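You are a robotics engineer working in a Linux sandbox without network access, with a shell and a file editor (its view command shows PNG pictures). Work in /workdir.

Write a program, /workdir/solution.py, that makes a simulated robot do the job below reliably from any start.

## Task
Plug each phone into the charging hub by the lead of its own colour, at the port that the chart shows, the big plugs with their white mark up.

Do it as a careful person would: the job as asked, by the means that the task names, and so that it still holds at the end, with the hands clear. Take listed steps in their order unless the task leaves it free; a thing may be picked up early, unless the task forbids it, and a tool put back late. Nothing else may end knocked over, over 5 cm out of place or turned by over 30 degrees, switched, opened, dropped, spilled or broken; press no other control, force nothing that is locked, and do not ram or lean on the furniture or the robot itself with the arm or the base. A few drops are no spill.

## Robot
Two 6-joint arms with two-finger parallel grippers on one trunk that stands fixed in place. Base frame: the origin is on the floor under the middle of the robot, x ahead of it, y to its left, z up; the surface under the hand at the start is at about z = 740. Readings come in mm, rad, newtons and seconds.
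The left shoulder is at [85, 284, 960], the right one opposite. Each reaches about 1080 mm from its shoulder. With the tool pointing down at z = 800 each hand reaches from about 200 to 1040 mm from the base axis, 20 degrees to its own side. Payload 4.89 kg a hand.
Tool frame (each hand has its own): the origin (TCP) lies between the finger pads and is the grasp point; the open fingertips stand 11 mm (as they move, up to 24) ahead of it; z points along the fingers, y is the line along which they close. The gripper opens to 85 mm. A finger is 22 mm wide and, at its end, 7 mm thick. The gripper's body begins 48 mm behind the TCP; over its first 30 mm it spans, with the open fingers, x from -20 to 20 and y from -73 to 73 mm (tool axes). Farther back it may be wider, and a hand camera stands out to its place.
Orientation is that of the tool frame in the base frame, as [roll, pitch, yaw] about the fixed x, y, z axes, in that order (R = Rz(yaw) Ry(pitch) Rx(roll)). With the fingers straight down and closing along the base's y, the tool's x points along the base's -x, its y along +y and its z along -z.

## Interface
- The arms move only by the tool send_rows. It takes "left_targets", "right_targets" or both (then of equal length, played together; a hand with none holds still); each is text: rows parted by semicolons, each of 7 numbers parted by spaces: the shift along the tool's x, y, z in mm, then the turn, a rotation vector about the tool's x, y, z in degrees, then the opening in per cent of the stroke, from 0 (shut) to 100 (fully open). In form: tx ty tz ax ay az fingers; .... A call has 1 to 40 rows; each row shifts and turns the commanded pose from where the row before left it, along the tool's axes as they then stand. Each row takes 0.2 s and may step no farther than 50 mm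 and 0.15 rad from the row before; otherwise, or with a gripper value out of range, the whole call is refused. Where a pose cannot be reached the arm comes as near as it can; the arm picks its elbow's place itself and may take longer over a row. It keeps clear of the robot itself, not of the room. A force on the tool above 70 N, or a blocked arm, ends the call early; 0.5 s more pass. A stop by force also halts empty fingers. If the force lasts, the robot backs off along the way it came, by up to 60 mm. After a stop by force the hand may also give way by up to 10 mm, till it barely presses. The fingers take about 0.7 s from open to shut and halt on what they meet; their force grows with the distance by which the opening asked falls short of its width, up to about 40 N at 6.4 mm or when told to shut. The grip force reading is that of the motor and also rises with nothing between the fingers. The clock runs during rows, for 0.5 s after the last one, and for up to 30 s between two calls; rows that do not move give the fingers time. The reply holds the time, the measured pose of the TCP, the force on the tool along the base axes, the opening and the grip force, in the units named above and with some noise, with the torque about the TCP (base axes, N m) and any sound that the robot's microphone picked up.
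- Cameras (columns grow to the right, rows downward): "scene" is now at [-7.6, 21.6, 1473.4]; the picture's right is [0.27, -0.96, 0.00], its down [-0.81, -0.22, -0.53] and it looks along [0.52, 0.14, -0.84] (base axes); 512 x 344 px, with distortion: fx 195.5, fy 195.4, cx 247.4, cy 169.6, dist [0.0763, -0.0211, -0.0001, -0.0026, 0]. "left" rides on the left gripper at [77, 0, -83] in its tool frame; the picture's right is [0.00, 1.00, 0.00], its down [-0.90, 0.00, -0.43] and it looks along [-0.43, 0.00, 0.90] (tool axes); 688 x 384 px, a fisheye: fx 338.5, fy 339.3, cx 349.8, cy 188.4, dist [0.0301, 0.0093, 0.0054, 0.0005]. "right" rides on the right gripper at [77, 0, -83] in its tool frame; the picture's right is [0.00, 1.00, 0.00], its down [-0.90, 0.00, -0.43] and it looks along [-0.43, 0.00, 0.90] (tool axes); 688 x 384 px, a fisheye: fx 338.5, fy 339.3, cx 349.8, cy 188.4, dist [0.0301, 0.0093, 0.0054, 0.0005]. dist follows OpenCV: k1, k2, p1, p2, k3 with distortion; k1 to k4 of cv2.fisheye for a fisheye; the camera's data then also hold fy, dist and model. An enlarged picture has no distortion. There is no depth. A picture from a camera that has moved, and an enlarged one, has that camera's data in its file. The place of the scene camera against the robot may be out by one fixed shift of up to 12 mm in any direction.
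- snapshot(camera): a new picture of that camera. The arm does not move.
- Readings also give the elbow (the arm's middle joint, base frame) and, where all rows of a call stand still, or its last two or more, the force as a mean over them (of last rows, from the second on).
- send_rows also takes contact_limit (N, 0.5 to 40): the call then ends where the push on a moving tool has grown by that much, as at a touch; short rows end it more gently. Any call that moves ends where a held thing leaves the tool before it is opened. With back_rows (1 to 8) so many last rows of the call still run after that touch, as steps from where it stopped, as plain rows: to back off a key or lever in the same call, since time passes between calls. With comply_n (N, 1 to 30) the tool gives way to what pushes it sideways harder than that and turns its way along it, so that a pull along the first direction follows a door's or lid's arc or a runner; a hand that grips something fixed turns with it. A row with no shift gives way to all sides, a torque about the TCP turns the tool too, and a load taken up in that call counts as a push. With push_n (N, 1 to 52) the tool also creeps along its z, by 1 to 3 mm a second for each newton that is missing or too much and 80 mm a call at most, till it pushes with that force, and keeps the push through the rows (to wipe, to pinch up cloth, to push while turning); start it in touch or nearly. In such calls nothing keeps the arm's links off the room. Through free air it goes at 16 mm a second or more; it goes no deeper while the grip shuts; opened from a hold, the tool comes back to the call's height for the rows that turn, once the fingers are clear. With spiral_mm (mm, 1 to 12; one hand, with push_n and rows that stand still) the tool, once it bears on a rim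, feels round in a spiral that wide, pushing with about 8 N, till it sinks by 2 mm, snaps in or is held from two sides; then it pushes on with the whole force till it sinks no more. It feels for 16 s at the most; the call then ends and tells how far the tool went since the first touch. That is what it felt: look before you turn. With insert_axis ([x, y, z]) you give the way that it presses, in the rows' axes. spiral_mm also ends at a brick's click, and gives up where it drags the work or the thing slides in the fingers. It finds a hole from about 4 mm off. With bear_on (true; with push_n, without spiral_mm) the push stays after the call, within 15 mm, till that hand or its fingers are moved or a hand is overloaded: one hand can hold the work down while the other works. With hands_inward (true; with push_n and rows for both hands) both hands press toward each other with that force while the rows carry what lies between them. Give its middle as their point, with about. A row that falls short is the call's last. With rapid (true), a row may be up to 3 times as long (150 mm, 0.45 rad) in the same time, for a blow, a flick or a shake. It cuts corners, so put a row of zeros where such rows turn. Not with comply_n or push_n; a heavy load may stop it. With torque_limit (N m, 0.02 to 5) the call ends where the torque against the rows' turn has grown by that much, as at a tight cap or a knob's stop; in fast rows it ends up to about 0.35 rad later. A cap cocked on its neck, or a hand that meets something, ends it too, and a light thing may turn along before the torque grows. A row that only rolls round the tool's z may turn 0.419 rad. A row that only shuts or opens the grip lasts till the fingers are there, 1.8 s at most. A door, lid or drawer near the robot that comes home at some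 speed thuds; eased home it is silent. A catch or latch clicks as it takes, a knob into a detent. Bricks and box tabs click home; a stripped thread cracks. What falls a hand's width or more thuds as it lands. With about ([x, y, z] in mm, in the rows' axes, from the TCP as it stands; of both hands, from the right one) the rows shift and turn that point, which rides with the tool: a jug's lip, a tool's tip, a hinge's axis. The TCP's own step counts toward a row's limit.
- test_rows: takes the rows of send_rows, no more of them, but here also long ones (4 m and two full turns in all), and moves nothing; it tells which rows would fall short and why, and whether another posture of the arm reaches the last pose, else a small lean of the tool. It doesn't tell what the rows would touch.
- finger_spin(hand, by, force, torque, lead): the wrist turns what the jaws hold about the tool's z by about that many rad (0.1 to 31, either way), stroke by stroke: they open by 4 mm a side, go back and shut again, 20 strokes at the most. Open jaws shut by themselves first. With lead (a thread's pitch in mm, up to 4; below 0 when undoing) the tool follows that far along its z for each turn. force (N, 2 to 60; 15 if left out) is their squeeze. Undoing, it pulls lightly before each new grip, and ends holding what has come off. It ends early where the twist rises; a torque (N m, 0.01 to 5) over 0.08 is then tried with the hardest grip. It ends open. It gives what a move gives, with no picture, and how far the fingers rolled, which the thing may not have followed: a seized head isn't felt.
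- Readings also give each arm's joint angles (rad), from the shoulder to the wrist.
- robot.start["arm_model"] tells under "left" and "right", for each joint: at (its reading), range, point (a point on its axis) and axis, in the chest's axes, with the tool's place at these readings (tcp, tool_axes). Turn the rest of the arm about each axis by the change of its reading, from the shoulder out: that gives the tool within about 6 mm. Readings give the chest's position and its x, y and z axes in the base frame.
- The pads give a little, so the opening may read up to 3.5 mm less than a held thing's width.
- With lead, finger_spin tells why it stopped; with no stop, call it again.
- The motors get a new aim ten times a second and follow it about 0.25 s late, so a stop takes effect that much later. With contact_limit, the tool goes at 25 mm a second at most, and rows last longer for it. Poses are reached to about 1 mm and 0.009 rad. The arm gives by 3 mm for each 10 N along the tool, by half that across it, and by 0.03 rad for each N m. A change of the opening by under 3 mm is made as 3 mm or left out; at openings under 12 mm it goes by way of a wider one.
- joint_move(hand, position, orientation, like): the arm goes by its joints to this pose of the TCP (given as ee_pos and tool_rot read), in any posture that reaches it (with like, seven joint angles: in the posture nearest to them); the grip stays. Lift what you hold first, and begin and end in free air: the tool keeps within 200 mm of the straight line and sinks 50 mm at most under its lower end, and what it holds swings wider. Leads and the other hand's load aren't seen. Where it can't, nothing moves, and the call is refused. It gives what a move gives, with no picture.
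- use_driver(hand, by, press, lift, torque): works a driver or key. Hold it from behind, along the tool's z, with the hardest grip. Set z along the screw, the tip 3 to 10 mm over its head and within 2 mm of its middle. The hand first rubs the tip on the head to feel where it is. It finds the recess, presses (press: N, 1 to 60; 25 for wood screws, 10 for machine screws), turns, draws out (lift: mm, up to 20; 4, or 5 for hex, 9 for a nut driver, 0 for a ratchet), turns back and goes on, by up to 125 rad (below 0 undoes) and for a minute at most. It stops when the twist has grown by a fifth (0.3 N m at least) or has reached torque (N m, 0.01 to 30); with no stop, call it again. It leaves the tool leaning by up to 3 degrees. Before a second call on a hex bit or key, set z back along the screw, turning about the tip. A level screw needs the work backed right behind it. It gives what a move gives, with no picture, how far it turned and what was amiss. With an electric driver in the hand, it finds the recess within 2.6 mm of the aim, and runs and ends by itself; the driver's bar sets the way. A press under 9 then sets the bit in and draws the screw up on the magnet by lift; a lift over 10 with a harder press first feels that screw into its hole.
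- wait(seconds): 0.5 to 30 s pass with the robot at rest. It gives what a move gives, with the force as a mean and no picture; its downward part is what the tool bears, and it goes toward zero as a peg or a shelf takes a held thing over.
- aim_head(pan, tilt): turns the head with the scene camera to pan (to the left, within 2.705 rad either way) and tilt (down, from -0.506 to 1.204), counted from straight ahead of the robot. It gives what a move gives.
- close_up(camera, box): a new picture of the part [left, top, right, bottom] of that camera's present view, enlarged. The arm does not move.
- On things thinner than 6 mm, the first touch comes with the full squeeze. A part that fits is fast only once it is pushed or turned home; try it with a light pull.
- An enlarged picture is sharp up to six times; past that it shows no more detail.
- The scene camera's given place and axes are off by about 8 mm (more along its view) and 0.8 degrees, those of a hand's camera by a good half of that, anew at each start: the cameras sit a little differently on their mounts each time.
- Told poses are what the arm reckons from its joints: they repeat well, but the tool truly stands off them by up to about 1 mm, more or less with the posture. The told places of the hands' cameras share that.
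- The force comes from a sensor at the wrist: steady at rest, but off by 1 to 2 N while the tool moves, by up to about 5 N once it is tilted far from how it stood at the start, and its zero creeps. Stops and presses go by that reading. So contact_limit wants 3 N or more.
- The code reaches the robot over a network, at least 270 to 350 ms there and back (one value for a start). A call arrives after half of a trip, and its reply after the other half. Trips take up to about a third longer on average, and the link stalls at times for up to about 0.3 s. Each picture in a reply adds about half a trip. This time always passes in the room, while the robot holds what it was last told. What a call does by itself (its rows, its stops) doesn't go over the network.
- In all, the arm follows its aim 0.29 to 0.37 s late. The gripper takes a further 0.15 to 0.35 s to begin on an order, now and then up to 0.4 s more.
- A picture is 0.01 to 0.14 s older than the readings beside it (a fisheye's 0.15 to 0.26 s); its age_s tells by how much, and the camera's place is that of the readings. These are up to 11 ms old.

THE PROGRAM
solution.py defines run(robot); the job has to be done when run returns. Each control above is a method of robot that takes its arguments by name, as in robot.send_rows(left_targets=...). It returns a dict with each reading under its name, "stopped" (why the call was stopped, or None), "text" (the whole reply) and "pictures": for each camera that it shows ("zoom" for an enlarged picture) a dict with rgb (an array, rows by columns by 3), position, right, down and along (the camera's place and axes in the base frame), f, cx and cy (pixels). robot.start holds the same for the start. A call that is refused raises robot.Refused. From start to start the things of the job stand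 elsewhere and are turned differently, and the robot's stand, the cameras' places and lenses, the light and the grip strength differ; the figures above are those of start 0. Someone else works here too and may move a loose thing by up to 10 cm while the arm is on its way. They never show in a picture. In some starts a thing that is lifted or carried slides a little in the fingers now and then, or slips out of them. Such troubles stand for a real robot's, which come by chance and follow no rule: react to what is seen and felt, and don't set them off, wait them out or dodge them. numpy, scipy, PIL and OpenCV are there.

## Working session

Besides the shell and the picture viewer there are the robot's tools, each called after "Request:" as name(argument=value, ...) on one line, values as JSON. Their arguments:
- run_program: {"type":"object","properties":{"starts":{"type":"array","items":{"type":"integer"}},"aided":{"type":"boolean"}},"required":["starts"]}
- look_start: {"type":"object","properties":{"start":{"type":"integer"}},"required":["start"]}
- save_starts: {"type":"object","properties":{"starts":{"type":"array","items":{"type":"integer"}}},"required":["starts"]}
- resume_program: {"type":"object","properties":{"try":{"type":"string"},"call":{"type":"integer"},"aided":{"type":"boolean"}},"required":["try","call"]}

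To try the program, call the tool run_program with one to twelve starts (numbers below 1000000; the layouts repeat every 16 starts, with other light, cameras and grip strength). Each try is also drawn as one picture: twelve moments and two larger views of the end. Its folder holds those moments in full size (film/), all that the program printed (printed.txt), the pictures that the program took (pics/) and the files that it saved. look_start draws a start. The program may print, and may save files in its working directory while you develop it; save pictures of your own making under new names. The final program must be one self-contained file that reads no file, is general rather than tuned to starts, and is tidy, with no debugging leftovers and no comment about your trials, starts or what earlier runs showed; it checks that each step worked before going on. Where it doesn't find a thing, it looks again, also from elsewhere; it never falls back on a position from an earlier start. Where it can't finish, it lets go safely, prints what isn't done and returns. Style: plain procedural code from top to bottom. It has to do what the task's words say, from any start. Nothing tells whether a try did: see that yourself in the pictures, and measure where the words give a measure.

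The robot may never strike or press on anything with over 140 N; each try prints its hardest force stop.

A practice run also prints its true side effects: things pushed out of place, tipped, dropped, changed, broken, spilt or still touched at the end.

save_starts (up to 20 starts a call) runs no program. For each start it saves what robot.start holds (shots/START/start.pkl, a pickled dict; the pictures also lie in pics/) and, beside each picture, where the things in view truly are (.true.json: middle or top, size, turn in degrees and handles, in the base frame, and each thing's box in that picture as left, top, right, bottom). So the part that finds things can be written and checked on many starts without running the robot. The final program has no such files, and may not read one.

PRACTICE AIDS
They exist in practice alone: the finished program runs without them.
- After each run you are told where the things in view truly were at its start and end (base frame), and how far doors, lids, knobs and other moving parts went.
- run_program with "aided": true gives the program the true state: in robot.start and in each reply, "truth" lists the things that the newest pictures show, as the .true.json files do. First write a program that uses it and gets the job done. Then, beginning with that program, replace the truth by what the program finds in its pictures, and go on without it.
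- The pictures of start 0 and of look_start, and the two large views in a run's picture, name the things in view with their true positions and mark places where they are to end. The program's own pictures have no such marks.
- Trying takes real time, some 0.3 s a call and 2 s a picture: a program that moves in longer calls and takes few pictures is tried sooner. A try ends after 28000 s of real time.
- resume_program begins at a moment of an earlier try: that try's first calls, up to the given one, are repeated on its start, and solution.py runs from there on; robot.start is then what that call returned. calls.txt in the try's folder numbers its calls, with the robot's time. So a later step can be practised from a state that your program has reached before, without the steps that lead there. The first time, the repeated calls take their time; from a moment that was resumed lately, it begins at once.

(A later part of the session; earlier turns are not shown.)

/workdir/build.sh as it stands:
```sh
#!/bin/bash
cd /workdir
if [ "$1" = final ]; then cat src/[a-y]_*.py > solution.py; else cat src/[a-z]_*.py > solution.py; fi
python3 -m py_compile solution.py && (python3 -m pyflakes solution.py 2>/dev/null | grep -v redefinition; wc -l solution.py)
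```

```bash
cd /workdir && cat src/b_see.py src/c_plug.py; ./build.sh; python3 -c "import solution" ; cat pics.py tile.py
```

```text
# ---------------------------------------------------------------- pictures

def camera_pose(picture):
    left, _, right = np.linalg.svd(np.array([picture[k] for k in ("right", "down", "along")]).T)
    return np.array(picture["position"], float), left @ right


def view_of(picture, mount):
    """An enlarged picture with its colours evened out and its camera's pose."""
    told = camera_pose(picture)
    rgb = picture["rgb"].astype(np.float32) / 255
    hue, saturation, value = cv2.split(cv2.cvtColor(rgb, cv2.COLOR_RGB2HSV))
    mat = (hue > 100) & (hue < 175) & (saturation > 0.12) & (value > 0.12)
    if mat.mean() > 0.08:
        tint = np.median(rgb[mat], axis=0)
        rgb = rgb * np.clip(MAT_TINT * tint[1] / tint, 0.88, 1.12).astype(np.float32)
    return {"rgb": rgb, "labels": colour_labels(rgb), "mat": np.uint8(mat), "told": told, "pose": nudged(told, mount),
            "f": picture["f"], "centre": np.array([picture["cx"], picture["cy"]])}


def colour_labels(rgb):
    hue, saturation, value = cv2.split(cv2.cvtColor(cv2.GaussianBlur(rgb, (0, 0), 0.7), cv2.COLOR_RGB2HSV))
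    hue = np.where(hue > 330, hue - 360, hue)
    labels = np.zeros(hue.shape, np.uint8)
    for name, (low, high, least) in COLOURS.items():
        mask = (hue >= low) & (hue < high) & (saturation > least) & (value * saturation > 0.09)
        labels[binary_opening(mask, np.ones((2, 2)))] = LABEL[name]
    return labels


def project(view, points):
    local = to_frame(view["pose"], points)
    return local[..., :2] / np.maximum(local[..., 2:], 1.0) * view["f"] + view["centre"]


def pixel_size(view, point):
    return np.linalg.norm(point - view["pose"][0]) / view["f"]


def flattened(view, image, plane, grid):
    """The image as it lies on a plane, and where the view covers that plane."""
    pixels = project(view, from_frame(plane, grid)).astype(np.float32)
    size = np.array(image.shape[1::-1])
    covered = ((pixels >= 0) & (pixels <= size - 1)).all(axis=-1)
    mode = cv2.INTER_NEAREST if image.dtype == np.uint8 else cv2.INTER_LINEAR
    return cv2.remap(image, pixels[..., 0], pixels[..., 1], mode), covered


def crossing(views, points):
    """The point where the cameras' rays through these points meet, and by how much they miss it."""
    origins = [view["pose"][0] for view in views]
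    across = [np.eye(3) - np.outer(unit(p - o), unit(p - o)) for o, p in zip(origins, points)]
    point = np.linalg.solve(sum(across), sum(a @ o for a, o in zip(across, origins)))
    return point, max(np.linalg.norm(a @ (point - o)) for a, o in zip(across, origins))


def best_match(image, pattern):
    """Best correlation of the pattern, and its offset (up, left) from the image's middle in pixels."""
    grain = np.indices(image.shape).sum(axis=0) % 2 * 0.02
    scores = cv2.matchTemplate(np.float32(image + grain), np.float32(pattern), cv2.TM_CCOEFF_NORMED)
    peak = np.array(np.unravel_index(np.argmax(scores), scores.shape))
    offset = (np.array(scores.shape) - 1) / 2 - peak
    for axis, line in enumerate((scores[:, peak[1]], scores[peak[0], :])):
        if 0 < peak[axis] < len(line) - 1:
            before, top, after = line[peak[axis] - 1:peak[axis] + 2]
            offset[axis] -= 0.5 * (before - after) / min(before - 2 * top + after, -1e-9)
    return float(scores.max()), offset


def find_pattern(view, image, plane, reach, yaws, pattern, step):
    """Slide and turn a pattern over a plane. Gives the best score and the pattern's pose."""
    grid = grid_of(*((np.array(pattern.shape) - 1) / 2 * step + reach), step)
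    best = -1.0, plane
    for yaw in yaws:
        turned = nudged(plane, [0, 0, 0, 0, 0, yaw])
        score, offset = best_match(flattened(view, image, turned, grid)[0], pattern)
        if score > best[0]:
            best = score, (from_frame(turned, [*(offset * step), 0]), turned[1])
    return best


# ---------------------------------------------------------------- hub, phones and chart

def find_digits(view, plane, reach, yaws):
    """Pose of the row of five white numbers on the hub's black top, or None."""
    x, y, _ = np.moveaxis(grid_of(18, 92, 2.0), -1, 0)
    pattern = (abs(x) < 12) & (abs((y + PORT_PITCH / 2) % PORT_PITCH - PORT_PITCH / 2) < 8) & (abs(y) < 85)
    white = view["rgb"].min(axis=2)
    blur = 2.5 / pixel_size(view, plane[0])
    pattern = cv2.GaussianBlur(pattern.astype(np.float32), (0, 0), 1.2)
    score, pose = find_pattern(view, cv2.GaussianBlur(white, (0, 0), blur), plane, np.array(reach), yaws, pattern, 2.0)
    return pose if score > 0.62 else None


def glyph_of(mask):
    box = mask[rows.min():rows.max() + 1, columns.min():columns.max() + 1].astype(np.float32)
    glyph = cv2.GaussianBlur(cv2.resize(box, (20, 28), interpolation=cv2.INTER_AREA), (0, 0), 1.0).ravel()
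    return unit(glyph - glyph.mean())


def hub_digits(view, plane):
    """Middle, foot and shape of each number on the hub, from left to right; None unless all five show."""
    grid = grid_of(17, 92, 0.2)
    white, covered = flattened(view, view["rgb"].min(axis=2), plane, grid)
    bright = white > np.percentile(white[covered], [30, 95]).mean()
    _, parts, stats, _ = cv2.connectedComponentsWithStats(bright.astype(np.uint8))
    inside = cv2.erode(covered.astype(np.uint8), np.ones((5, 5)), borderValue=0) > 0
    digits = []
    for part in np.argsort(stats[:, 0]):
        mask = parts == part
        if part and 100 < stats[part, 4] * 0.04 < 400 and inside[mask].all():
            middle = grid[mask].mean(axis=0)
            foot = [grid[mask][:, 0].min(), middle[1], 0]
            digits.append((from_frame(plane, middle), from_frame(plane, foot), glyph_of(mask)))
    return digits if len(digits) == 5 else None


def fit_mount(views, sightings):
    """The camera's error on its mount that makes all views agree on where the five numbers are."""
    pixels = [project(view, points) for view, points in zip(views, sightings)]

    def misfit(x):
        errors = [x[:3] / 50, x[3:6] / 5]
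        for view, seen in zip(views, pixels):
            points = x[6:].reshape(5, 3)
            moved = dict(view, pose=nudged(view["told"], x[:6]))
            errors.append((project(moved, points) - seen).ravel() * pixel_size(view, points[2]))
        return np.concatenate(errors)

    fit = least_squares(misfit, np.r_[np.zeros(6), np.mean(sightings, axis=0).ravel()], method="lm")
    return fit.x[:6], fit.x[6:].reshape(5, 3), float(np.sqrt(np.mean(fit.fun ** 2)))


def find_phone(view, colour, row):
    """Pose of the socket in the near end of the phone with a rim of this colour, or None."""
    mask = (view["labels"] == LABEL[colour]).astype(np.float32)
    plane = nudged(row, [PHONE_HALF[0], 0, PHONE_TOP, 0, 0, 0])
    stages = (2.0, 2.0, (70, 430), range(-12, 13, 6)), (0.5, 1.0, (6, 6), np.arange(-4, 4.1, 0.5))
    for step, blur, reach, yaws in stages:
        x, y, _ = np.moveaxis(abs(grid_of(PHONE_HALF[0] + 6, PHONE_HALF[1] + 6, step)), -1, 0)
        depth = np.hypot(np.maximum(x - PHONE_HALF[0] + 11, 0), np.maximum(y - PHONE_HALF[1] + 11, 0)) - 11
        pattern = np.exp(-0.5 * ((depth + 1.5) / (1 + blur)) ** 2)
        sigma = blur / pixel_size(view, plane[0])
        score, plane = find_pattern(view, cv2.GaussianBlur(mask, (0, 0), sigma), plane, np.array(reach), yaws, pattern, step)
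    if score < 0.55:
        return None
    return nudged(plane, [-PHONE_HALF[0], 0, SOCKET_HEIGHT - PHONE_TOP, 0, 0, 0])


def find_rim(view, socket, kind, reach):
    """Where the light rim of an empty socket appears on the socket's face, or None."""
    half_y, half_z = PLUGS[kind]["rim"]
    z, y, _ = np.moveaxis(abs(grid_of(half_z + 1.5, half_y + 1.5, 0.1)), -1, 0)
    pattern = np.exp(-0.5 * (np.maximum(y - half_y, z - half_z) / 0.4) ** 2)
    face = socket[0], socket[1][:, [2, 1, 0]] * [1, 1, -1]
    white = view["rgb"].min(axis=2)
    size = 2 * int(1.2 / pixel_size(view, socket[0])) + 1
    lines = cv2.morphologyEx(white, cv2.MORPH_TOPHAT, np.ones((size, size)))
    score, pose = find_pattern(view, lines, face, np.array([reach, reach]), [0], pattern, 0.1)
    return pose[0] if score > 0.5 else None


def chart_line(view, colour):
    """The two ends of the chart's straight line of this colour, or None."""
    count, parts = cv2.connectedComponents((view["labels"] == LABEL[colour]).astype(np.uint8))
    white = view["rgb"].min(axis=2)
    best = None
    for part in range(1, count):
        points = np.argwhere(parts == part)[:, ::-1]
        middle = points.mean(axis=0)
        _, spread, directions = np.linalg.svd(points - middle, full_matrices=False)
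        if len(points) < 60 or spread[0] < 8 * spread[1]:
            continue
        along = (points - middle) @ directions[0]
        ends = middle + np.outer([along.min(), along.max()], directions[0])
        beside = middle + np.outer([-0.1, 0.1], directions[1]) * np.ptp(along)
        on_paper = map_coordinates(white, beside.T[::-1], order=1).min() > 0.75 * np.percentile(white, 90)
        if on_paper and (best is None or np.ptp(along) > np.linalg.norm(best[1] - best[0])):
            best = ends
    return best


def read_chart(view, glyphs):
    """For each colour, which of the hub's numbers ends its line of the chart; None if unsure."""
    lines = [chart_line(view, colour) for colour in COLOURS]
    if any(line is None for line in lines):
        return None
    up = np.sign(view["pose"][1][2, 1])
    lines = np.array([line[np.argsort(-up * line[:, 0])] for line in lines])
    column = np.linalg.svd(lines[:, 1] - lines[:, 1].mean(axis=0))[2][0]
    column *= -up * np.sign(column[1])
    grey = view["rgb"].mean(axis=2)
    likeness = []
    for start, end in lines:
        right, down = (end - start) / 300, column * np.linalg.norm(end - start) / 300
        strip = cv2.warpAffine(grey, np.c_[right, down, end - 55 * down], (400, 110),
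                               flags=cv2.INTER_CUBIC | cv2.WARP_INVERSE_MAP, borderMode=cv2.BORDER_REPLICATE)
        ink = strip < np.percentile(strip[:, 20:250], [4, 80]).mean()
        _, parts, stats, _ = cv2.connectedComponentsWithStats(ink.astype(np.uint8))
        letters = [i for i, (left, top, width, height, area) in enumerate(stats)
                   if area > 350 and width > 22 and 40 < height < 85 and 0 < top < 110 - height and left + width < 400]
        if len(letters) < 3:
            return None
        likeness.append(np.array(glyphs) @ glyph_of(parts == max(letters, key=lambda i: stats[i, 0])))
    likeness = np.array(likeness)
    rows, ports = linear_sum_assignment(-likeness)
    if (likeness.argmax(axis=1) != ports).any() or likeness[rows, ports].min() < 0.6:
        return None
    return dict(zip(COLOURS, ports))


# ---------------------------------------------------------------- plugs

def spot_plugs(labels, colour, plane, grid, most):
    """Likely plugs of a colour in a flattened label picture, as (score, pose), the best first."""
    step = grid[0, 0, 0] - grid[1, 0, 0]
    own = labels == LABEL[colour]
    holes, _ = label_parts(binary_fill_holes(own) & ~own)
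    own |= (holes > 0) & (np.bincount(holes.ravel())[holes] * step ** 2 < 130)
    evidence = np.float32(np.where(own, 1, np.where(labels > 0, 0, -1)))
    around = grid_of(32, 32, step)
    yaws = np.arange(-180, 180, 10)
    scores = []
    for yaw in yaws:
        x, y, _ = np.moveaxis(around @ axes_of(yaw), -1, 0)
        y = abs(y)
        body = (abs(x) < 11.5) * np.clip(7.5 - y, 0, 3)
        cord = (x < -11.5) & (x > -28) & (y < 2)
        empty = (x > 15) & (x < 22) & (y < 7) | (x > -28) & (x < 15) & (y > np.where(x < -15, 5.5, 10.5)) & (y < 13)
        pattern = 0.55 * body / body.sum() + 0.15 * cord / cord.sum() - 0.3 * empty / empty.sum()
        scores.append(cv2.filter2D(evidence, -1, np.float32(pattern), borderType=cv2.BORDER_REPLICATE))
    best, turn = np.max(scores, axis=0), np.argmax(scores, axis=0)
    found = []
    while len(found) < most and best.max() > 0.55:
        peak = np.unravel_index(np.argmax(best), best.shape)
        pose = grid[peak], axes_of(yaws[turn[peak]])
        found.append((float(best[peak]), chained(plane, pose)))
        best[(abs(to_frame(pose, grid) + [5, 0, 0]) < [25, 10, 1]).all(axis=-1)] = 0
    return found


def box_corners(low, high):
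    return np.array(list(product(*zip(low, high))), float)


def plug_pieces(kind):
    """Points on the convex pieces of a plug: body, sleeve, start of the cord, white mark and tongue."""
    half = PLUGS[kind]["half"]
    a, b = np.radians(np.mgrid[0:91:22.5, 0:91:22.5]).reshape(2, -1)
    corner = half - EDGE_RADIUS + EDGE_RADIUS * np.c_[np.cos(a) * np.cos(b), np.cos(a) * np.sin(b), np.sin(a)]
    body = (corner[:, None] * box_corners([-1] * 3, [1] * 3)).reshape(-1, 3)
    turn = np.radians(np.arange(0, 360, 15))
    rings = [np.c_[np.full(len(turn), -half[0] - behind), radius * np.cos(turn), radius * np.sin(turn)]
             for behind, radius in ((0, SLEEVE[1]), (SLEEVE[0], SLEEVE[2]), (0, CORD_RADIUS), (30, CORD_RADIUS))]
    mark = box_corners([-MARK_HALF[0], -MARK_HALF[1], half[2]], [*MARK_HALF, half[2] + 0.05])
    blade = np.array(PLUGS[kind]["blade"])
    tongue = box_corners([half[0], *-blade], [half[0] + PLUGS[kind]["tongue"], *blade])
    return body, np.vstack(rings[:2]), np.vstack(rings[2:]), mark, tongue


def outside(view, piece, pixels):
    """How far (mm) each pixel lies outside the outline of a convex piece."""
    corners = project(view, piece)
    hull = corners[cv2.convexHull(np.float32(corners), returnPoints=False)[:, 0]]
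    edges = np.roll(hull, -1, axis=0) - hull
    normals = edges[:, ::-1] * [1, -1] / np.maximum(np.linalg.norm(edges, axis=1, keepdims=True), 1e-9)
    beyond = (pixels @ normals.T - (hull @ normals.T).max(axis=0)).max(axis=1)
    return beyond * pixel_size(view, piece.mean(axis=0))


def outline_near(view, colour, point, hidden=()):
    """Pixels on the edge of a colour round a point, but not where another lead or a hiding piece makes that edge."""
    own = np.uint8(view["labels"] == LABEL[colour])
    size = pixel_size(view, point)
    others = np.uint8((view["labels"] > 0) & (own == 0))
    others = cv2.morphologyEx(others, cv2.MORPH_OPEN, np.ones((2 * int(0.6 / size) + 1,) * 2))
    free = cv2.distanceTransform(1 - others, cv2.DIST_L2, 3) * size > 1.0
    free[[0, -1]] = free[:, [0, -1]] = False
    lines = [line[::max(1, round(OUTLINE_STEP / size)), 0] for line in cv2.findContours(own, cv2.RETR_LIST, cv2.CHAIN_APPROX_NONE)[0]
             if len(line) * size > 12]
    pixels = np.vstack([np.zeros((0, 2), int)] + lines)
    keep = free[pixels[:, 1], pixels[:, 0]] & (np.linalg.norm(pixels - project(view, point), axis=1) * size < 27)
    for piece in hidden:
        keep &= outside(view, piece, pixels) > 0.7
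    return sharpened(view, own, pixels[keep], max(3.5, 0.5 / size))


def sharpened(view, mask, pixels, reach):
    """Pixels on the edge of a mask, moved across it to where the colour changes most."""
    smooth = cv2.GaussianBlur(np.float32(mask), (0, 0), 2.5)
    normals = np.stack([slope[pixels[:, 1], pixels[:, 0]] for slope in np.gradient(smooth)[::-1]], axis=1)
    normals /= np.linalg.norm(normals, axis=1, keepdims=True) + 1e-9
    steps = np.linspace(-reach, reach, 15)
    x, y = np.moveaxis(pixels[:, None] + steps[:, None] * normals[:, None], -1, 0)
    colours = np.stack([map_coordinates(channel, [y, x], order=1) for channel in np.moveaxis(view["rgb"], -1, 0)], axis=-1)
    change = (np.diff(colours, axis=1) ** 2).sum(axis=-1) ** 2 + 1e-12
    return pixels + (change @ (steps[1:] + steps[:-1]) / 2 / change.sum(axis=1))[:, None] * normals


def outline_errors(view, pixels, kind, pieces, pose):
    """How far (mm) the pixels lie outside the coloured part of a plug in this pose."""
    body, sleeve, cord, mark, tongue = (from_frame(pose, piece) for piece in pieces)
    errors = np.min([outside(view, piece, pixels) for piece in (body, sleeve, cord)], axis=0)
    if kind == "big":
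        errors = np.maximum(errors, -outside(view, mark, pixels))
    if to_frame(pose, view["pose"][0])[0] > PLUGS[kind]["half"][0]:
        errors = np.maximum(errors, -outside(view, tongue, pixels))
    return errors


def fit_plug(views, outlines, kind, guess, doubt):
    """The plug's pose that fits the outlines best, and how much of them (mm) it explains.

    The doubt tells how far the pose may be from the guess. Each view may be out by a little shift of its own.
    """
    pieces = plug_pieces(kind)
    sizes = [pixel_size(view, guess[0]) for view in views]
    doubt = np.r_[doubt, 0.08, [0.3] * 2 * len(views)]

    def errors(x):
        pose = nudged(guess, x)
        shifts = x[7:].reshape(-1, 2) * (len(views) > 1)
        return np.concatenate([outline_errors(view, pixels + shift / size, kind, pieces, pose)
                               for view, pixels, shift, size in zip(views, outlines, shifts, sizes)]) - x[6]

    def misfit(x, scale):
        error = errors(x)
        return np.r_[np.sign(error) * np.sqrt(np.log1p((error / scale) ** 2)), 2.5 * x / doubt]

    x = np.zeros(len(doubt))
    for scale in (1.5, 0.5, 0.2):
        x = least_squares(misfit, x, args=(scale,), x_scale=np.minimum(doubt, 5), max_nfev=15, ftol=1e-3).x
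    return nudged(guess, x), OUTLINE_STEP * float(np.exp(-0.5 * (errors(x) / 0.15) ** 2).sum())


def mark_shows(view, pose):
    """Whether the white mark is seen where a big plug in this pose has it."""
    top = nudged(pose, [0, 0, PLUGS["big"]["half"][2], 0, 0, 0])
    rgb, _ = flattened(view, view["rgb"], top, grid_of(5, 2, 0.5))
    return (rgb.min(axis=2) > 0.75 * rgb.max(axis=2)).mean() > 0.3 and to_frame(top, view["pose"][0])[2] > 0


def measure_plug(views, colour, near):
    """Kind and pose of the plug of this colour near a point, from two or more views; None if there is none."""
    plane, grid = (near, np.eye(3)), grid_of(45, 45, 1.0)
    spots = [spot_plugs(flattened(view, view["labels"], plane, grid)[0], colour, plane, grid, 2) for view in views]
    if not all(spots):
        return None
    poses = [min((pose for _, pose in found), key=lambda pose: np.linalg.norm(pose[0] - near)) for found in spots]
    middle, _ = crossing(views, [pose[0] for pose in poses])
    outlines = [outline_near(view, colour, middle) for view in views]
    if min(map(len, outlines)) < 60:
        return None
    fits = [(*fit_plug(views, outlines, kind, (middle, poses[0][1] @ axes_of(roll=roll)), [20] * 3 + [90] * 3), kind)
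            for kind in PLUGS for roll in (0, 60, -60)]
    pose, explained, kind = max(fits, key=lambda fit: fit[1])
    if explained < 30 * len(views):
        return None
    upright = pose[1][2, 2] > 0 if kind == "small" else any(mark_shows(view, pose) for view in views)
    return kind, pose if upright else nudged(pose, [0, 0, 0, 180, 0, 0])


def measure_held(view, colour, kind, tool, width, expected):
    """Pose of the plug between the pads, from the hand's own camera; None if it is not seen there."""
    fingers = [from_frame(tool, box_corners([-FINGER_WIDTH / 2, side * width / 2, -15],
                                            [FINGER_WIDTH / 2, side * (width / 2 + 15), TIP_AHEAD])) for side in (-1, 1)]
    outline = outline_near(view, colour, expected[0], fingers)
    if len(outline) < 40:
        return None
    fits = [fit_plug([view], [outline], kind, nudged(expected, [shift, 0, 0, 0, 0, 0]), [1.2, 1.2, 0.9, 1.0, 3.0, 1.5])
            for shift in (0, -3, 3)]
    pose, explained = max(fits, key=lambda fit: fit[1] * (1.1 if fit is fits[0] else 1))
    return pose if explained > 22 else None
1245 solution.py
import sys,glob,cv2,pickle,numpy as np
from tile import tile
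def files(run): return sorted(glob.glob('runs/%s/pics/*_zoom.png'%run),key=lambda f:int(f.split('/')[-1].split('_')[0]))
def load(run):
    G={};exec(''.join(open(f).read() for f in sorted(glob.glob('src/[a-y]_*.py'))),G)
    D=pickle.load(open('runs/%s/dev.pkl'%run,'rb'));F=files(run)
    def view(i):
        d=D['views'][i];rgb=cv2.imread(F[i])[...,::-1];A=d['told'][1]
        v=G['view_of']({'rgb':rgb,'position':d['told'][0],'right':A[:,0],'down':A[:,1],'along':A[:,2],'f':d['f'],'cx':d['centre'][0],'cy':d['centre'][1]},np.zeros(6))
        v['pose']=d['pose'];v['tool']=d['tool'];v['width']=d['width'];return v
    return G,D,view
if __name__=='__main__':
    run=sys.argv[1];F=files(run);ims=[]
    for a in sys.argv[4:]:
        i=cv2.imread(F[int(a)]);cv2.putText(i,a,(5,30),0,1.1,(0,255,255),2);ims.append(i)
    tile(ims,int(sys.argv[2]),'v/a.png',int(sys.argv[3]))
import cv2,sys,numpy as np
def tile(ims,cols,out,size=None):
    if size: ims=[cv2.resize(i,(size,int(i.shape[0]*size/i.shape[1])),interpolation=cv2.INTER_AREA) for i in ims]
    H=max(i.shape[0] for i in ims);W=max(i.shape[1] for i in ims)
    rows=(len(ims)+cols-1)//cols
    o=np.zeros((rows*H,cols*W,3),np.uint8)
    for k,i in enumerate(ims):
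        if i.ndim==2: i=cv2.cvtColor(i,cv2.COLOR_GRAY2BGR)
        o[k//cols*H:k//cols*H+i.shape[0],k%cols*W:k%cols*W+i.shape[1]]=i
    cv2.imwrite(out,o)
if __name__=='__main__':
    cols=int(sys.argv[1]);size=int(sys.argv[2])
    ims=[]
    for f in sys.argv[3:]:
        i=cv2.imread(f)
        cv2.putText(i,f.split('/')[-1][:-4],(5,18),0,0.6,(0,255,255),2)
        ims.append(i)
    tile(ims,cols,'v/a.png',size or None)
```

Request:
run_program(starts=[1,4])

```text
start 1: the program ran to its end; ended at 855 s after 399 calls; force stops 0; side effects: none; picture: runs/009_start1/film.png
truly, at the start (base frame, mm): red lead middle [406.0, 53.0, 742.0]; big red plug middle [523.0, 75.0, 744.0], turned -102.0 degrees; small red plug middle [505.0, -13.0, 744.0], turned -102.0 degrees; yellow lead middle [342.0, -385.0, 742.0]; big yellow plug middle [453.0, -340.0, 744.0], turned -90.0 degrees; small yellow plug middle [452.0, -430.0, 744.0], turned -90.0 degrees; blue lead middle [325.0, 180.0, 742.0]; big blue plug middle [428.0, 240.0, 744.0], turned -82.0 degrees; small blue plug middle [440.0, 151.0, 744.0], turned -82.0 degrees; orange lead middle [382.0, -59.0, 742.0]; big orange plug middle [501.0, -59.0, 744.0], turned -112.0 degrees; small orange plug middle [467.0, -143.0, 744.0], turned -112.0 degrees; purple lead middle [394.0, -239.0, 742.0]; big purple plug middle [508.0, -201.0, 744.0], turned -94.0 degrees; small purple plug middle [501.0, -291.0, 744.0], turned -94.0 degrees; cable packet middle [585.0, -722.0, 750.0], turned -2.0 degrees
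truly, at the end (base frame, mm): red lead middle [479.0, 77.0, 772.0]; big red plug middle [567.0, -14.0, 772.0], turned -90.0 degrees; small red plug middle [567.0, 189.0, 772.0], turned -88.0 degrees; yellow lead middle [485.0, -1.0, 760.0]; big yellow plug middle [567.0, -86.0, 772.0], turned -91.0 degrees; small yellow plug middle [567.0, 100.0, 772.0], turned -90.0 degrees; blue lead middle [468.0, -87.0, 758.0]; big blue plug middle [567.0, 22.0, 772.0], turned -90.0 degrees; small blue plug middle [567.0, -200.0, 772.0], turned -91.0 degrees; orange lead middle [472.0, -169.0, 755.0]; big orange plug middle [567.0, -50.0, 772.0], turned -90.0 degrees; small orange plug middle [567.0, -290.0, 772.0], turned -91.0 degrees; purple lead middle [476.0, -251.0, 756.0]; big purple plug middle [567.0, -122.0, 772.0], turned -90.0 degrees; small purple plug middle [567.0, -380.0, 772.0], turned -91.0 degrees; boxed phone middle [435.0, -717.0, 748.0], turned 0.0 degrees
Chart: red to port 2, orange to port 3, yellow to port 4, blue to port 1, purple to port 5
not done []
time 854.9 seated 10 tries {'red.s': 2, 'pur.s': 2}

start 4: the program ran to its end; ended at 844 s after 391 calls; force stops 0; side effects: none; picture: runs/009_start4/film.png
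truly, at the start (base frame, mm): red lead middle [334.0, 161.0, 742.0]; big red plug middle [452.0, 141.0, 744.0], turned -122.0 degrees; small red plug middle [404.0, 64.0, 744.0], turned -122.0 degrees; yellow lead middle [379.0, -277.0, 742.0]; big yellow plug middle [498.0, -295.0, 744.0], turned -121.0 degrees; small yellow plug middle [451.0, -372.0, 744.0], turned -121.0 degrees; blue lead middle [315.0, 306.0, 742.0]; big blue plug middle [433.0, 288.0, 744.0], turned -120.0 degrees; small blue plug middle [387.0, 211.0, 744.0], turned -120.0 degrees; orange lead middle [282.0, -33.0, 744.0]; big orange plug middle [427.0, -1.0, 744.0], turned -94.0 degrees; small orange plug middle [336.0, -142.0, 745.0], turned -120.0 degrees; purple lead middle [284.0, -126.0, 742.0]; big purple plug middle [371.0, -40.0, 744.0], turned -70.0 degrees; small purple plug middle [403.0, -135.0, 744.0], turned -70.0 degrees; cable packet middle [535.0, -672.0, 750.0], turned -2.0 degrees
truly, at the end (base frame, mm): red lead middle [425.0, 143.0, 770.0]; big red plug middle [517.0, 36.0, 772.0], turned -90.0 degrees; small red plug middle [517.0, 240.0, 772.0], turned -89.0 degrees; yellow lead middle [457.0, 6.0, 771.0]; big yellow plug middle [517.0, -36.0, 772.0], turned -90.0 degrees; small yellow plug middle [517.0, 150.0, 772.0], turned -89.0 degrees; blue lead middle [422.0, -24.0, 757.0]; big blue plug middle [517.0, 72.0, 772.0], turned -90.0 degrees; small blue plug middle [517.0, -150.0, 772.0], turned -91.0 degrees; orange lead middle [437.0, -96.0, 762.0]; big orange plug middle [517.0, 0.0, 772.0], turned -90.0 degrees; small orange plug middle [517.0, -240.0, 772.0], turned -91.0 degrees; purple lead middle [458.0, -171.0, 769.0]; big purple plug middle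 [517.0, -72.0, 772.0], turned -90.0 degrees; small purple plug middle [517.0, -329.0, 772.0], turned -92.0 degrees; boxed phone middle [385.0, -667.0, 748.0], turned 0.0 degrees
Chart: red to port 2, orange to port 3, yellow to port 4, blue to port 1, purple to port 5
not done []
time 843.6 seated 10 tries {'ora.s': 2, 'red.b': 2}
```

View /workdir/runs/009_start4/film.png

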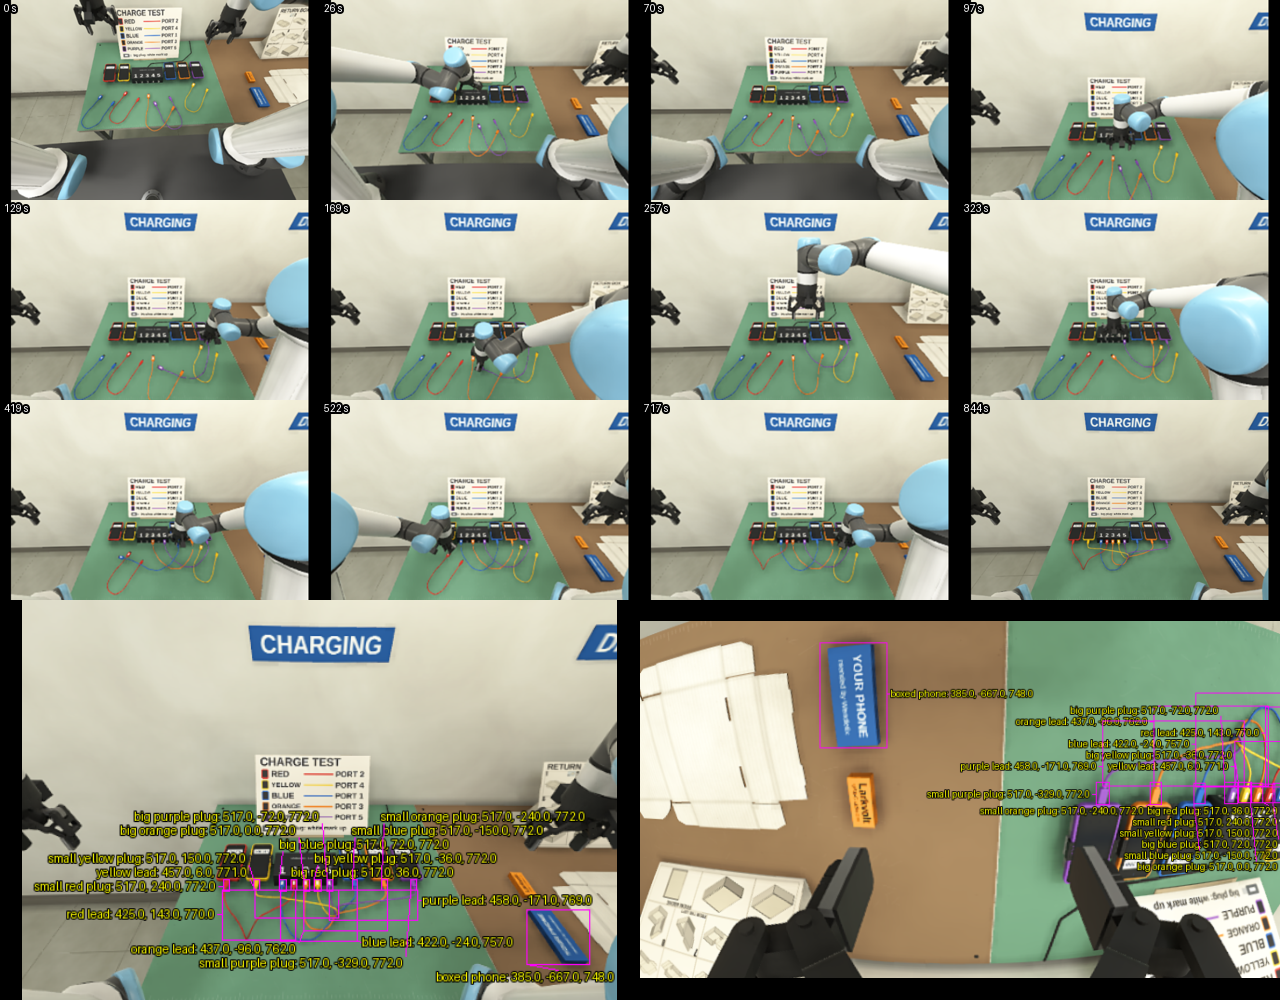

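```bash
cd /workdir && python3 tile.py 3 600 runs/009_start4/map_*.png && grep -v " pic " runs/009_start4/dev.txt | cut -c1-170 | head -150
```

```text
  28.6 calibrated left [2.33, -3.8, 7.55, 0.14, -0.06, 0.13] [529.5  -0.8 739.2] 0.32
  53.8 calibrated right [-4.08, 0.46, -6.66, 0.05, 0.32, -0.0] [530.6  -1.  740.9] 0.26
  75.9 survey 0 red.b[-79 143 -30] red.s[-126   66  -30] ora.b[-104    1    0] ora.s[-194 -140  -30] yel.s[ -80 -368  -30] yel.b[ -33 -292  -30] blu.s[-142  212  -30] blu
  75.9 >> handle ((purple small) None)
  88.0    measure_socket (right (purple small)) -> <[  -0.4 -329.8   30.1] [ 0.3 -0.   0. ]>
  94.1    inspect (right purple) -> (small <[-125.3 -133.5    1.8] [20.5 -0.1 -0.1]> {..})
  94.1    choose_hold ((purple small)) -> {pose:<[-127.6 -134.3    1.8] [20.5 -0.1 -0. ]>, opening:20.01, depth:6.56, width:13.00, turn:0, ready:True, blocked:0, back_out
 104.1        mv r [-127.  -134.4   23.5] err [ 0.3 -0.2  4.2] F [0.5 0.8 0.6] w 20.1 3.5 stopped in row 6 (right hand): limit 
 108.5        mv r [-126.9 -134.5   24.3] err  F [0.2 0.7 0.5] w 13.3 None  
 108.5    grip (right (purple small)) -> <[-2.2  0.  22.3] [ 0. -0.  0.]>
 122.3    carry (right) -> None
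 122.3    held_pose (right (purple small)) -> <[-2.5 -1.1 22.2] [ 0.  -0.1  0. ]>
 124.8        mv r [ -24.8 -328.4   53.2] err [-0.3  0.3  0.5] F [-1.  -0.1 -0.1] w 12.7 None  
 129.3        mv r [ -15.  -328.7   52.3] err [-8.   0.1 -0. ] F [-2.3 -0.4  1.5] w 12.7 14 stopped in row 12 (right hand): limit ['heard: snap']
 129.3    push_home (right (purple small)) -> True
 129.3    plug_in (right (purple small)) -> True
 137.9    is_seated (right (purple small)) -> True
 137.9    handle ((purple small)) -> right
 142.0 survey 1 red.b[-78 142 -30] red.s[-125   65  -30] ora.b[-104    1    0] ora.s[-182 -149  -40] yel.s[ -79 -369  -30] yel.b[ -33 -292  -30] blu.s[-142  211  -30] blu
 142.0 >> handle ((purple big) None)
 154.0    measure_socket (right (purple big)) -> <[  0.9 -71.5  30. ] [ 0.3 -0.   0. ]>
 159.8    inspect (right purple) -> (big <[-154.3  -42.2    2.5] [65.7  0.1  0.1]> {..})
 159.8    choose_hold ((purple big)) -> {pose:<[-155.2  -44.     2.5] [65.7  0.1  0. ]>, opening:24.01, depth:7.06, width:17.00, turn:0, ready:True, blocked:0, back_out:0
 171.2        mv r [-154.9  -42.9   23. ] err [0.1 0.3 3.2] F [0.2 0.5 0.4] w 24.5 3.5 stopped in row 6 (right hand): limit 
 175.5        mv r [-154.6  -42.9   24.3] err  F [0.1 0.1 0. ] w 16.7 None  
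 175.5    grip (right (purple big)) -> <[-1.5  0.  21.2] [ 0. -0.  0.]>
 185.6    carry (right) -> None
 185.6    held_pose (right (purple big)) -> <[-2.6 -1.1 21.3] [ 0.  -0.7  0. ]>
 188.1        mv r [-27.  -70.9  51.9] err [-0.1 -0.5  0.2] F [-1.  -0.1 -0.3] w 16.7 None  
 193.1        mv r [-14.9 -70.9  51.8] err [-7.9 -0.8  0.3] F [-1.8 -0.3 -0.3] w 16.7 14 stopped in row 15 (right hand): limit ['heard: snap']
 193.1    push_home (right (purple big)) -> True
 193.1    plug_in (right (purple big)) -> True
 201.8    is_seated (right (purple big)) -> True
 201.8    handle ((purple big)) -> right
 205.5 survey 2 red.b[-79 143 -30] red.s[-126   66  -30] ora.b[-103    2    0] ora.s[-102 -119  -20] yel.b[ -34 -291  -30] yel.s[ -79 -368  -30] blu.s[-142  212  -30] blu
 205.5 >> handle ((orange small) None)
 215.8    measure_socket (right (orange small)) -> <[   0.1 -239.7   30.1] [ 0.3 -0.   0. ]>
 221.7    inspect (right orange) -> (small <[-101.6 -120.9    9.9] [-21.6   0.1   2.6]> {..})
 221.7    choose_hold ((orange small)) -> {pose:<[ -95.1 -123.5    9.9] [-21.6   0.1   0. ]>, opening:20.16, depth:6.74, width:13.00, turn:0, ready:False, blocked:0, back
 235.7        mv r [ -94.4 -123.5   28.2] err  F [ 0.  -0.1  0. ] w 13.3 None  
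 235.7    grip (right (orange small)) -> <[ 7.2 -0.  18.1] [ 0. -0.  0.]>
 235.7 >> lay_down (right (orange small) <[ 7.2 -0.  18.1] [ 0. -0.  0.]> <[ -90. -170.    4.] [-28.4  -0.    0. ]> 0.00)
 243.5    carry (right) -> None
 245.3        mv r [ -83.6 -174.    23.3] err [ 0.1 -0.5  1.2] F [0.  0.  0.6] w 13.3 3.5 stopped in row 3 (right hand): limit 
 254.3    lay_down (right (orange small)) -> None
 254.3    handle ((orange small)) -> right
 257.2 survey 3 red.b[-79 143 -30] red.s[-126   66  -30] ora.b[-101    0    0] ora.s[ -91 -169  -30] yel.b[ -34 -291  -30] yel.s[ -79 -368  -30] blu.s[-142  212  -30] blu
 257.2 >> handle ((orange small) None)
 257.2    measure_socket (right (orange small)) -> <[   0.1 -239.7   30.1] [ 0.3 -0.   0. ]>
 267.4    inspect (right orange) -> (small <[ -90.  -170.1    3.1] [-27.   -5.1   1.3]> {..})
 267.4    choose_hold ((orange small)) -> {pose:<[ -92.3 -169.     3.3] [-27.   -5.1   0. ]>, opening:20.08, depth:6.65, width:13.00, turn:0, ready:True, blocked:0, back_
 277.4        mv r [ -90.4 -169.9   24.1] err [0.2 0.  3.5] F [0.1 0.1 1.1] w 20.5 3.5 stopped in row 6 (right hand): limit 
 281.6        mv r [ -90.4 -170.1   25.3] err  F [-0.5  0.4  2.9] w 12.7 None  
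 281.6    grip (right (orange small)) -> <[-2.6  0.  21.9] [ 0. -0.  0.]>
 290.3    carry (right) -> None
 290.3    held_pose (right (orange small)) -> <[-2.6 -1.2 21.9] [0.  0.3 0. ]>
 292.7        mv r [ -23.8 -238.4   51.9] err [ 0.2  0.1 -0.5] F [-0.6  0.  -0.1] w 12.7 None  
 297.4        mv r [ -14.5 -238.6   52.4] err [-8.  -0.1 -0.4] F [-1.9  0.   0.3] w 12.7 14 stopped in row 12 (right hand): limit ['heard: snap']
 297.4    push_home (right (orange small)) -> True
 297.4    plug_in (right (orange small)) -> True
 306.1    is_seated (right (orange small)) -> True
 306.1    handle ((orange small)) -> right
 310.0 survey 4 red.b[-79 143 -30] red.s[-126   66  -30] ora.b[-95  -5  40] yel.s[ -79 -368  -30] yel.b[ -33 -292  -30] blu.s[-142  211  -30] blu.b[-97 290 -30]
 310.0 >> handle ((orange big) None)
 319.9    measure_socket (right (orange big)) -> <[ 0.8  0.7 30.7] [ 0.3 -0.   0. ]>
 325.8    inspect (right orange) -> (big <[-95.2  -5.1   2.6] [44.8  0.1  0.2]> {..})
 325.8    choose_hold ((orange big)) -> {pose:<[-96.6  -6.5   2.6] [44.8  0.1  0. ]>, opening:24.02, depth:7.07, width:17.00, turn:0, ready:True, blocked:0, back_out:0.00
 336.2        mv r [-96.3  -6.2  23.1] err [ 0.1 -0.   3.5] F [-0.1  0.7  0.5] w 23.9 3.5 stopped in row 6 (right hand): limit 
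 340.3        mv r [-96.3  -6.4  24.4] err  F [-0.5  0.7  0. ] w 16.7 None  
 340.3    grip (right (orange big)) -> <[-2.1  0.  21.5] [ 0. -0.  0.]>
 347.9    carry (right) -> None
 347.9    held_pose (right (orange big)) -> <[-3.1 -1.2 21.4] [ 0. -0.  0.]>
 350.3        mv r [-27.4   2.3  52.5] err [-0.   0.4 -0. ] F [-0.6 -0.1 -0.2] w 16.7 None  
 355.3        mv r [-14.9   1.4  51.7] err [-7.4 -0.2 -0.8] F [-3.1  0.1 -1.1] w 16.7 14 stopped in row 15 (right hand): limit ['heard: snap']
 355.3    push_home (right (orange big)) -> True
 355.3    plug_in (right (orange big)) -> True
 364.2    is_seated (right (orange big)) -> True
 364.2    handle ((orange big)) -> right
 368.0 survey 5 red.b[-78 143 -30] red.s[-125   66  -30] yel.b[ -34 -291  -30] yel.s[ -79 -368  -30] blu.s[-142  212  -30] blu.b[-97 290 -30]
 368.0 >> handle ((blue small) None)
 377.6    measure_socket (right (blue small)) -> <[   0.3 -149.4   30.4] [ 0.3 -0.   0. ]>
 384.6    inspect (right blue) -> (small <[-140.1  211.3    2.2] [-30.2  -0.5   0.8]> {..})
 384.6    choose_hold ((blue small)) -> {pose:<[-142.2  212.6    2.2] [-30.2  -0.5  -0. ]>, opening:20.05, depth:6.61, width:13.00, turn:0, ready:True, blocked:0, back_ou
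 394.8        mv r [-141.6  212.4   23.4] err [0.2 0.3 3.8] F [-0.5  0.4  0.1] w 20.1 3.5 stopped in row 6 (right hand): limit 
 398.9        mv r [-141.3  212.4   24.5] err  F [ 0.2  0.2 -0.4] w 12.7 None  
 398.9    grip (right (blue small)) -> <[-2.2 -0.  22.1] [0. 0. 0.]>
 419.1    carry (right) -> None
 419.1    held_pose (right (blue small)) -> <[-2.3 -1.1 22. ] [0.  0.5 0. ]>
 421.5        mv r [ -22.9 -147.8   52.5] err [ 0.5  0.6 -0.2] F [-0.3  1.1 -0.4] w 12.7 None  
 425.4        mv r [ -17.5 -148.6   52.5] err [-11.6   0.1  -0.4] F [-1.7  1.1 -0.2] w 12.7 14 stopped in row 9 (right hand): limit 
 429.0        mv r [ -13.5 -148.6   52.2] err [-11.8   0.1  -0.7] F [-3.   0.4 -0.4] w 12.7 26 stopped in row 14 (right hand): limit ['heard: snap']
 429.0    push_home (right (blue small)) -> True
 429.0    plug_in (right (blue small)) -> True
 438.1    is_seated (right (blue small)) -> True
 438.1    handle ((blue small)) -> right
 441.9 survey 6 red.b[-77 142 -30] red.s[-125   66  -30] yel.s[ -79 -368  -30] yel.b[ -34 -292  -30] blu.b[-94 182  70]
 441.9 >> handle ((blue big) None)
 456.4    measure_socket (left (blue big)) -> <[-1.1 72.9 30.6] [ 0.3 -0.   0. ]>
 462.1    inspect (left blue) -> (big <[-95.2 179.5   4.2] [72.7 -6.2  0.1]> {..})
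 462.1    choose_hold ((blue big)) -> {pose:<[-95.8 177.6   4.4] [72.7 -6.2  0. ]>, opening:24.01, depth:7.06, width:17.00, turn:0, ready:True, blocked:0, back_out:0.00}
 473.6        mv l [-95.  179.3  24.2] err [0.1 0.1 2.9] F [0.4 0.2 0.8] w 23.9 3.5 stopped in row 6 (left hand): limit 
 477.7        mv l [-94.8 179.4  25.3] err  F [ 0.9 -0.2  0.3] w 16.7 None  
 477.7    grip (left (blue big)) -> <[-2.2  0.  20.8] [ 0. -0.  0.]>
 487.7    carry (left) -> None
 487.7    held_pose (left (blue big)) -> <[-2.1 -0.7 20.8] [ 0.  -0.1  0. ]>
 490.2        mv l [-27.9  74.1  51.6] err [ 0.3  0.5 -0.2] F [-0.4 -0.1 -0.4] w 17.1 None  
 495.3        mv l [-15.8  72.9  51.4] err [-7.5 -0.4 -0.6] F [-0.6 -0.6 -1.6] w 16.7 14 stopped in row 16 (left hand): limit ['heard: snap']
 495.3    push_home (left (blue big)) -> True
 495.3    plug_in (left (blue big)) -> True
 503.9    is_seated (left (blue big)) -> True
 503.9    handle ((blue big)) -> left
 507.7 survey 7 red.b[-78 142 -30] red.s[-126   66  -30] yel.s[ -80 -367  -30] yel.b[ -34 -292  -30]
 507.7 >> handle ((red big) <[-100.   300.     4.5] [50.7 -0.   0. ]>)
 516.8    inspect (left red) -> (big <[-78.5 141.6   3.3] [-31.2  -0.2   0.2]> {..})
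 516.8    choose_hold ((red big)) -> {pose:<[-80.2 142.7   3.3] [-31.2  -0.2   0. ]>, opening:24.02, depth:7.07, width:17.00, turn:0, ready:True, blocked:0, back_out:0.00
 527.0        mv l [-80.4 142.9  23.4] err [-0.1  0.2  3.5] F [ 0.1 -0.2  0.3] w 24.5 3.5 stopped in row 6 (left hand): limit 
 531.1        mv l [-80.6 142.9  24.2] err  F [ 0.1  0.1 -0.5] w 16.7 None  
 531.1    grip (left (red big)) -> <[-2.4 -0.  21. ] [ 0. -0.  0.]>
 531.1 >> lay_down (left (red big) <[-2.4 -0.  21. ] [ 0. -0.  0.]> <[-100.   300.     4.5] [50.7 -0.   0. ]> 0.00)
 543.1    carry (left) -> None
 553.0    lay_down (left (red big)) -> None
 553.0    handle ((red big)) -> left
 556.6 survey 8 red.b[-100  300   40] red.s[-125   66  -30] yel.s[ -80 -368  -30] yel.b[ -34 -292  -30]
 556.6 >> handle ((red small) None)
 566.2    measure_socket (left (red small)) -> <[  0.2 240.9  30.4] [ 0.3 -0.   0. ]>
 571.9    inspect (left red) -> (small <[-125.3   65.     2.8] [-32.2  -0.3   0.9]> {..})
 571.9    choose_hold ((red small)) -> {pose:<[-127.4   66.4    2.8] [-32.2  -0.3   0. ]>, opening:20.06, depth:6.62, width:13.00, turn:0, ready:True, blocked:0, back_out
 582.2        mv l [-127.7   66.2   23.4] err [-0.2 -0.1  3.4] F [0.  0.  0.8] w 20.1 3.5 stopped in row 6 (left hand): limit 
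 586.8        mv l [-127.7   66.1   23.5] err  F [-0.3 -0.5  0.4] w 12.7 None  
 586.8    grip (left (red small)) -> <[-2.6  0.  20.7] [ 0. -0.  0.]>
 599.9    carry (left) -> None
 599.9    held_pose (left (red small)) -> <[-2.2 -0.3 20.8] [ 0.  -0.2  0. ]>
 602.3        mv l [-23.2 241.3  51.2] err [ 0.4  0.1 -0.3] F [ 0.8 -0.2 -0.7] w 12.7 None  
 606.8        mv l [-14.2 241.1  51.5] err [-8.1 -0.1 -0.2] F [-0.4 -0.7 -0.9] w 12.7 14 stopped in row 12 (left hand): limit ['heard: snap']
 606.8    push_home (left (red small)) -> True
 606.8    plug_in (left (red small)) -> True
 615.4    is_seated (left (red small)) -> True
 615.4    handle ((red small)) -> left
 619.6 survey 9 red.b[-101  301   20] yel.s[ -80 -368  -30] yel.b[ -34 -292  -30]
 619.6 >> handle ((red big) None)
 628.5    measure_socket (left (red big)) -> <[-1.  36.8 30.7] [ 0.3 -0.   0. ]>
 635.0    inspect (left red) -> (big <[-99.3 300.6   2.6] [16.8  0.1  0.2]> {..})
 635.0    choose_hold ((red big)) -> {pose:<[-101.2  300.     2.6] [16.8  0.1  0. ]>, opening:24.01, depth:7.07, width:17.00, turn:0, ready:True, blocked:0, back_out:0.00
 644.9        mv l [-101.2  300.    23.2] err [0.2 0.1 3.6] F [ 0.4 -0.3  0.7] w 23.6 3.5 stopped in row 6 (left hand): limit 
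 649.0        mv l [-101.4  300.3   24.2] err  F [ 0.2 -0.1 -0.1] w 16.7 None  
 649.0    grip (left (red big)) -> <[-1.9 -0.  21.3] [ 0. -0.  0.]>
 665.0    carry (left) -> None
 665.0    held_pose (left (red big)) -> <[-2.1 -0.5 21.4] [ 0.  -0.3  0. ]>
 667.4        mv l [-28.4  36.9  52.3] err [-0.3 -0.4 -0.1] F [-0.3  0.3 -0.8] w 16.7 None  
 671.8        mv l [-20.   37.   51.8] err [-11.8  -0.6  -0.7] F [ 0.  -0.2 -1.6] w 16.7 14 stopped in row 12 (left hand): limit 
```

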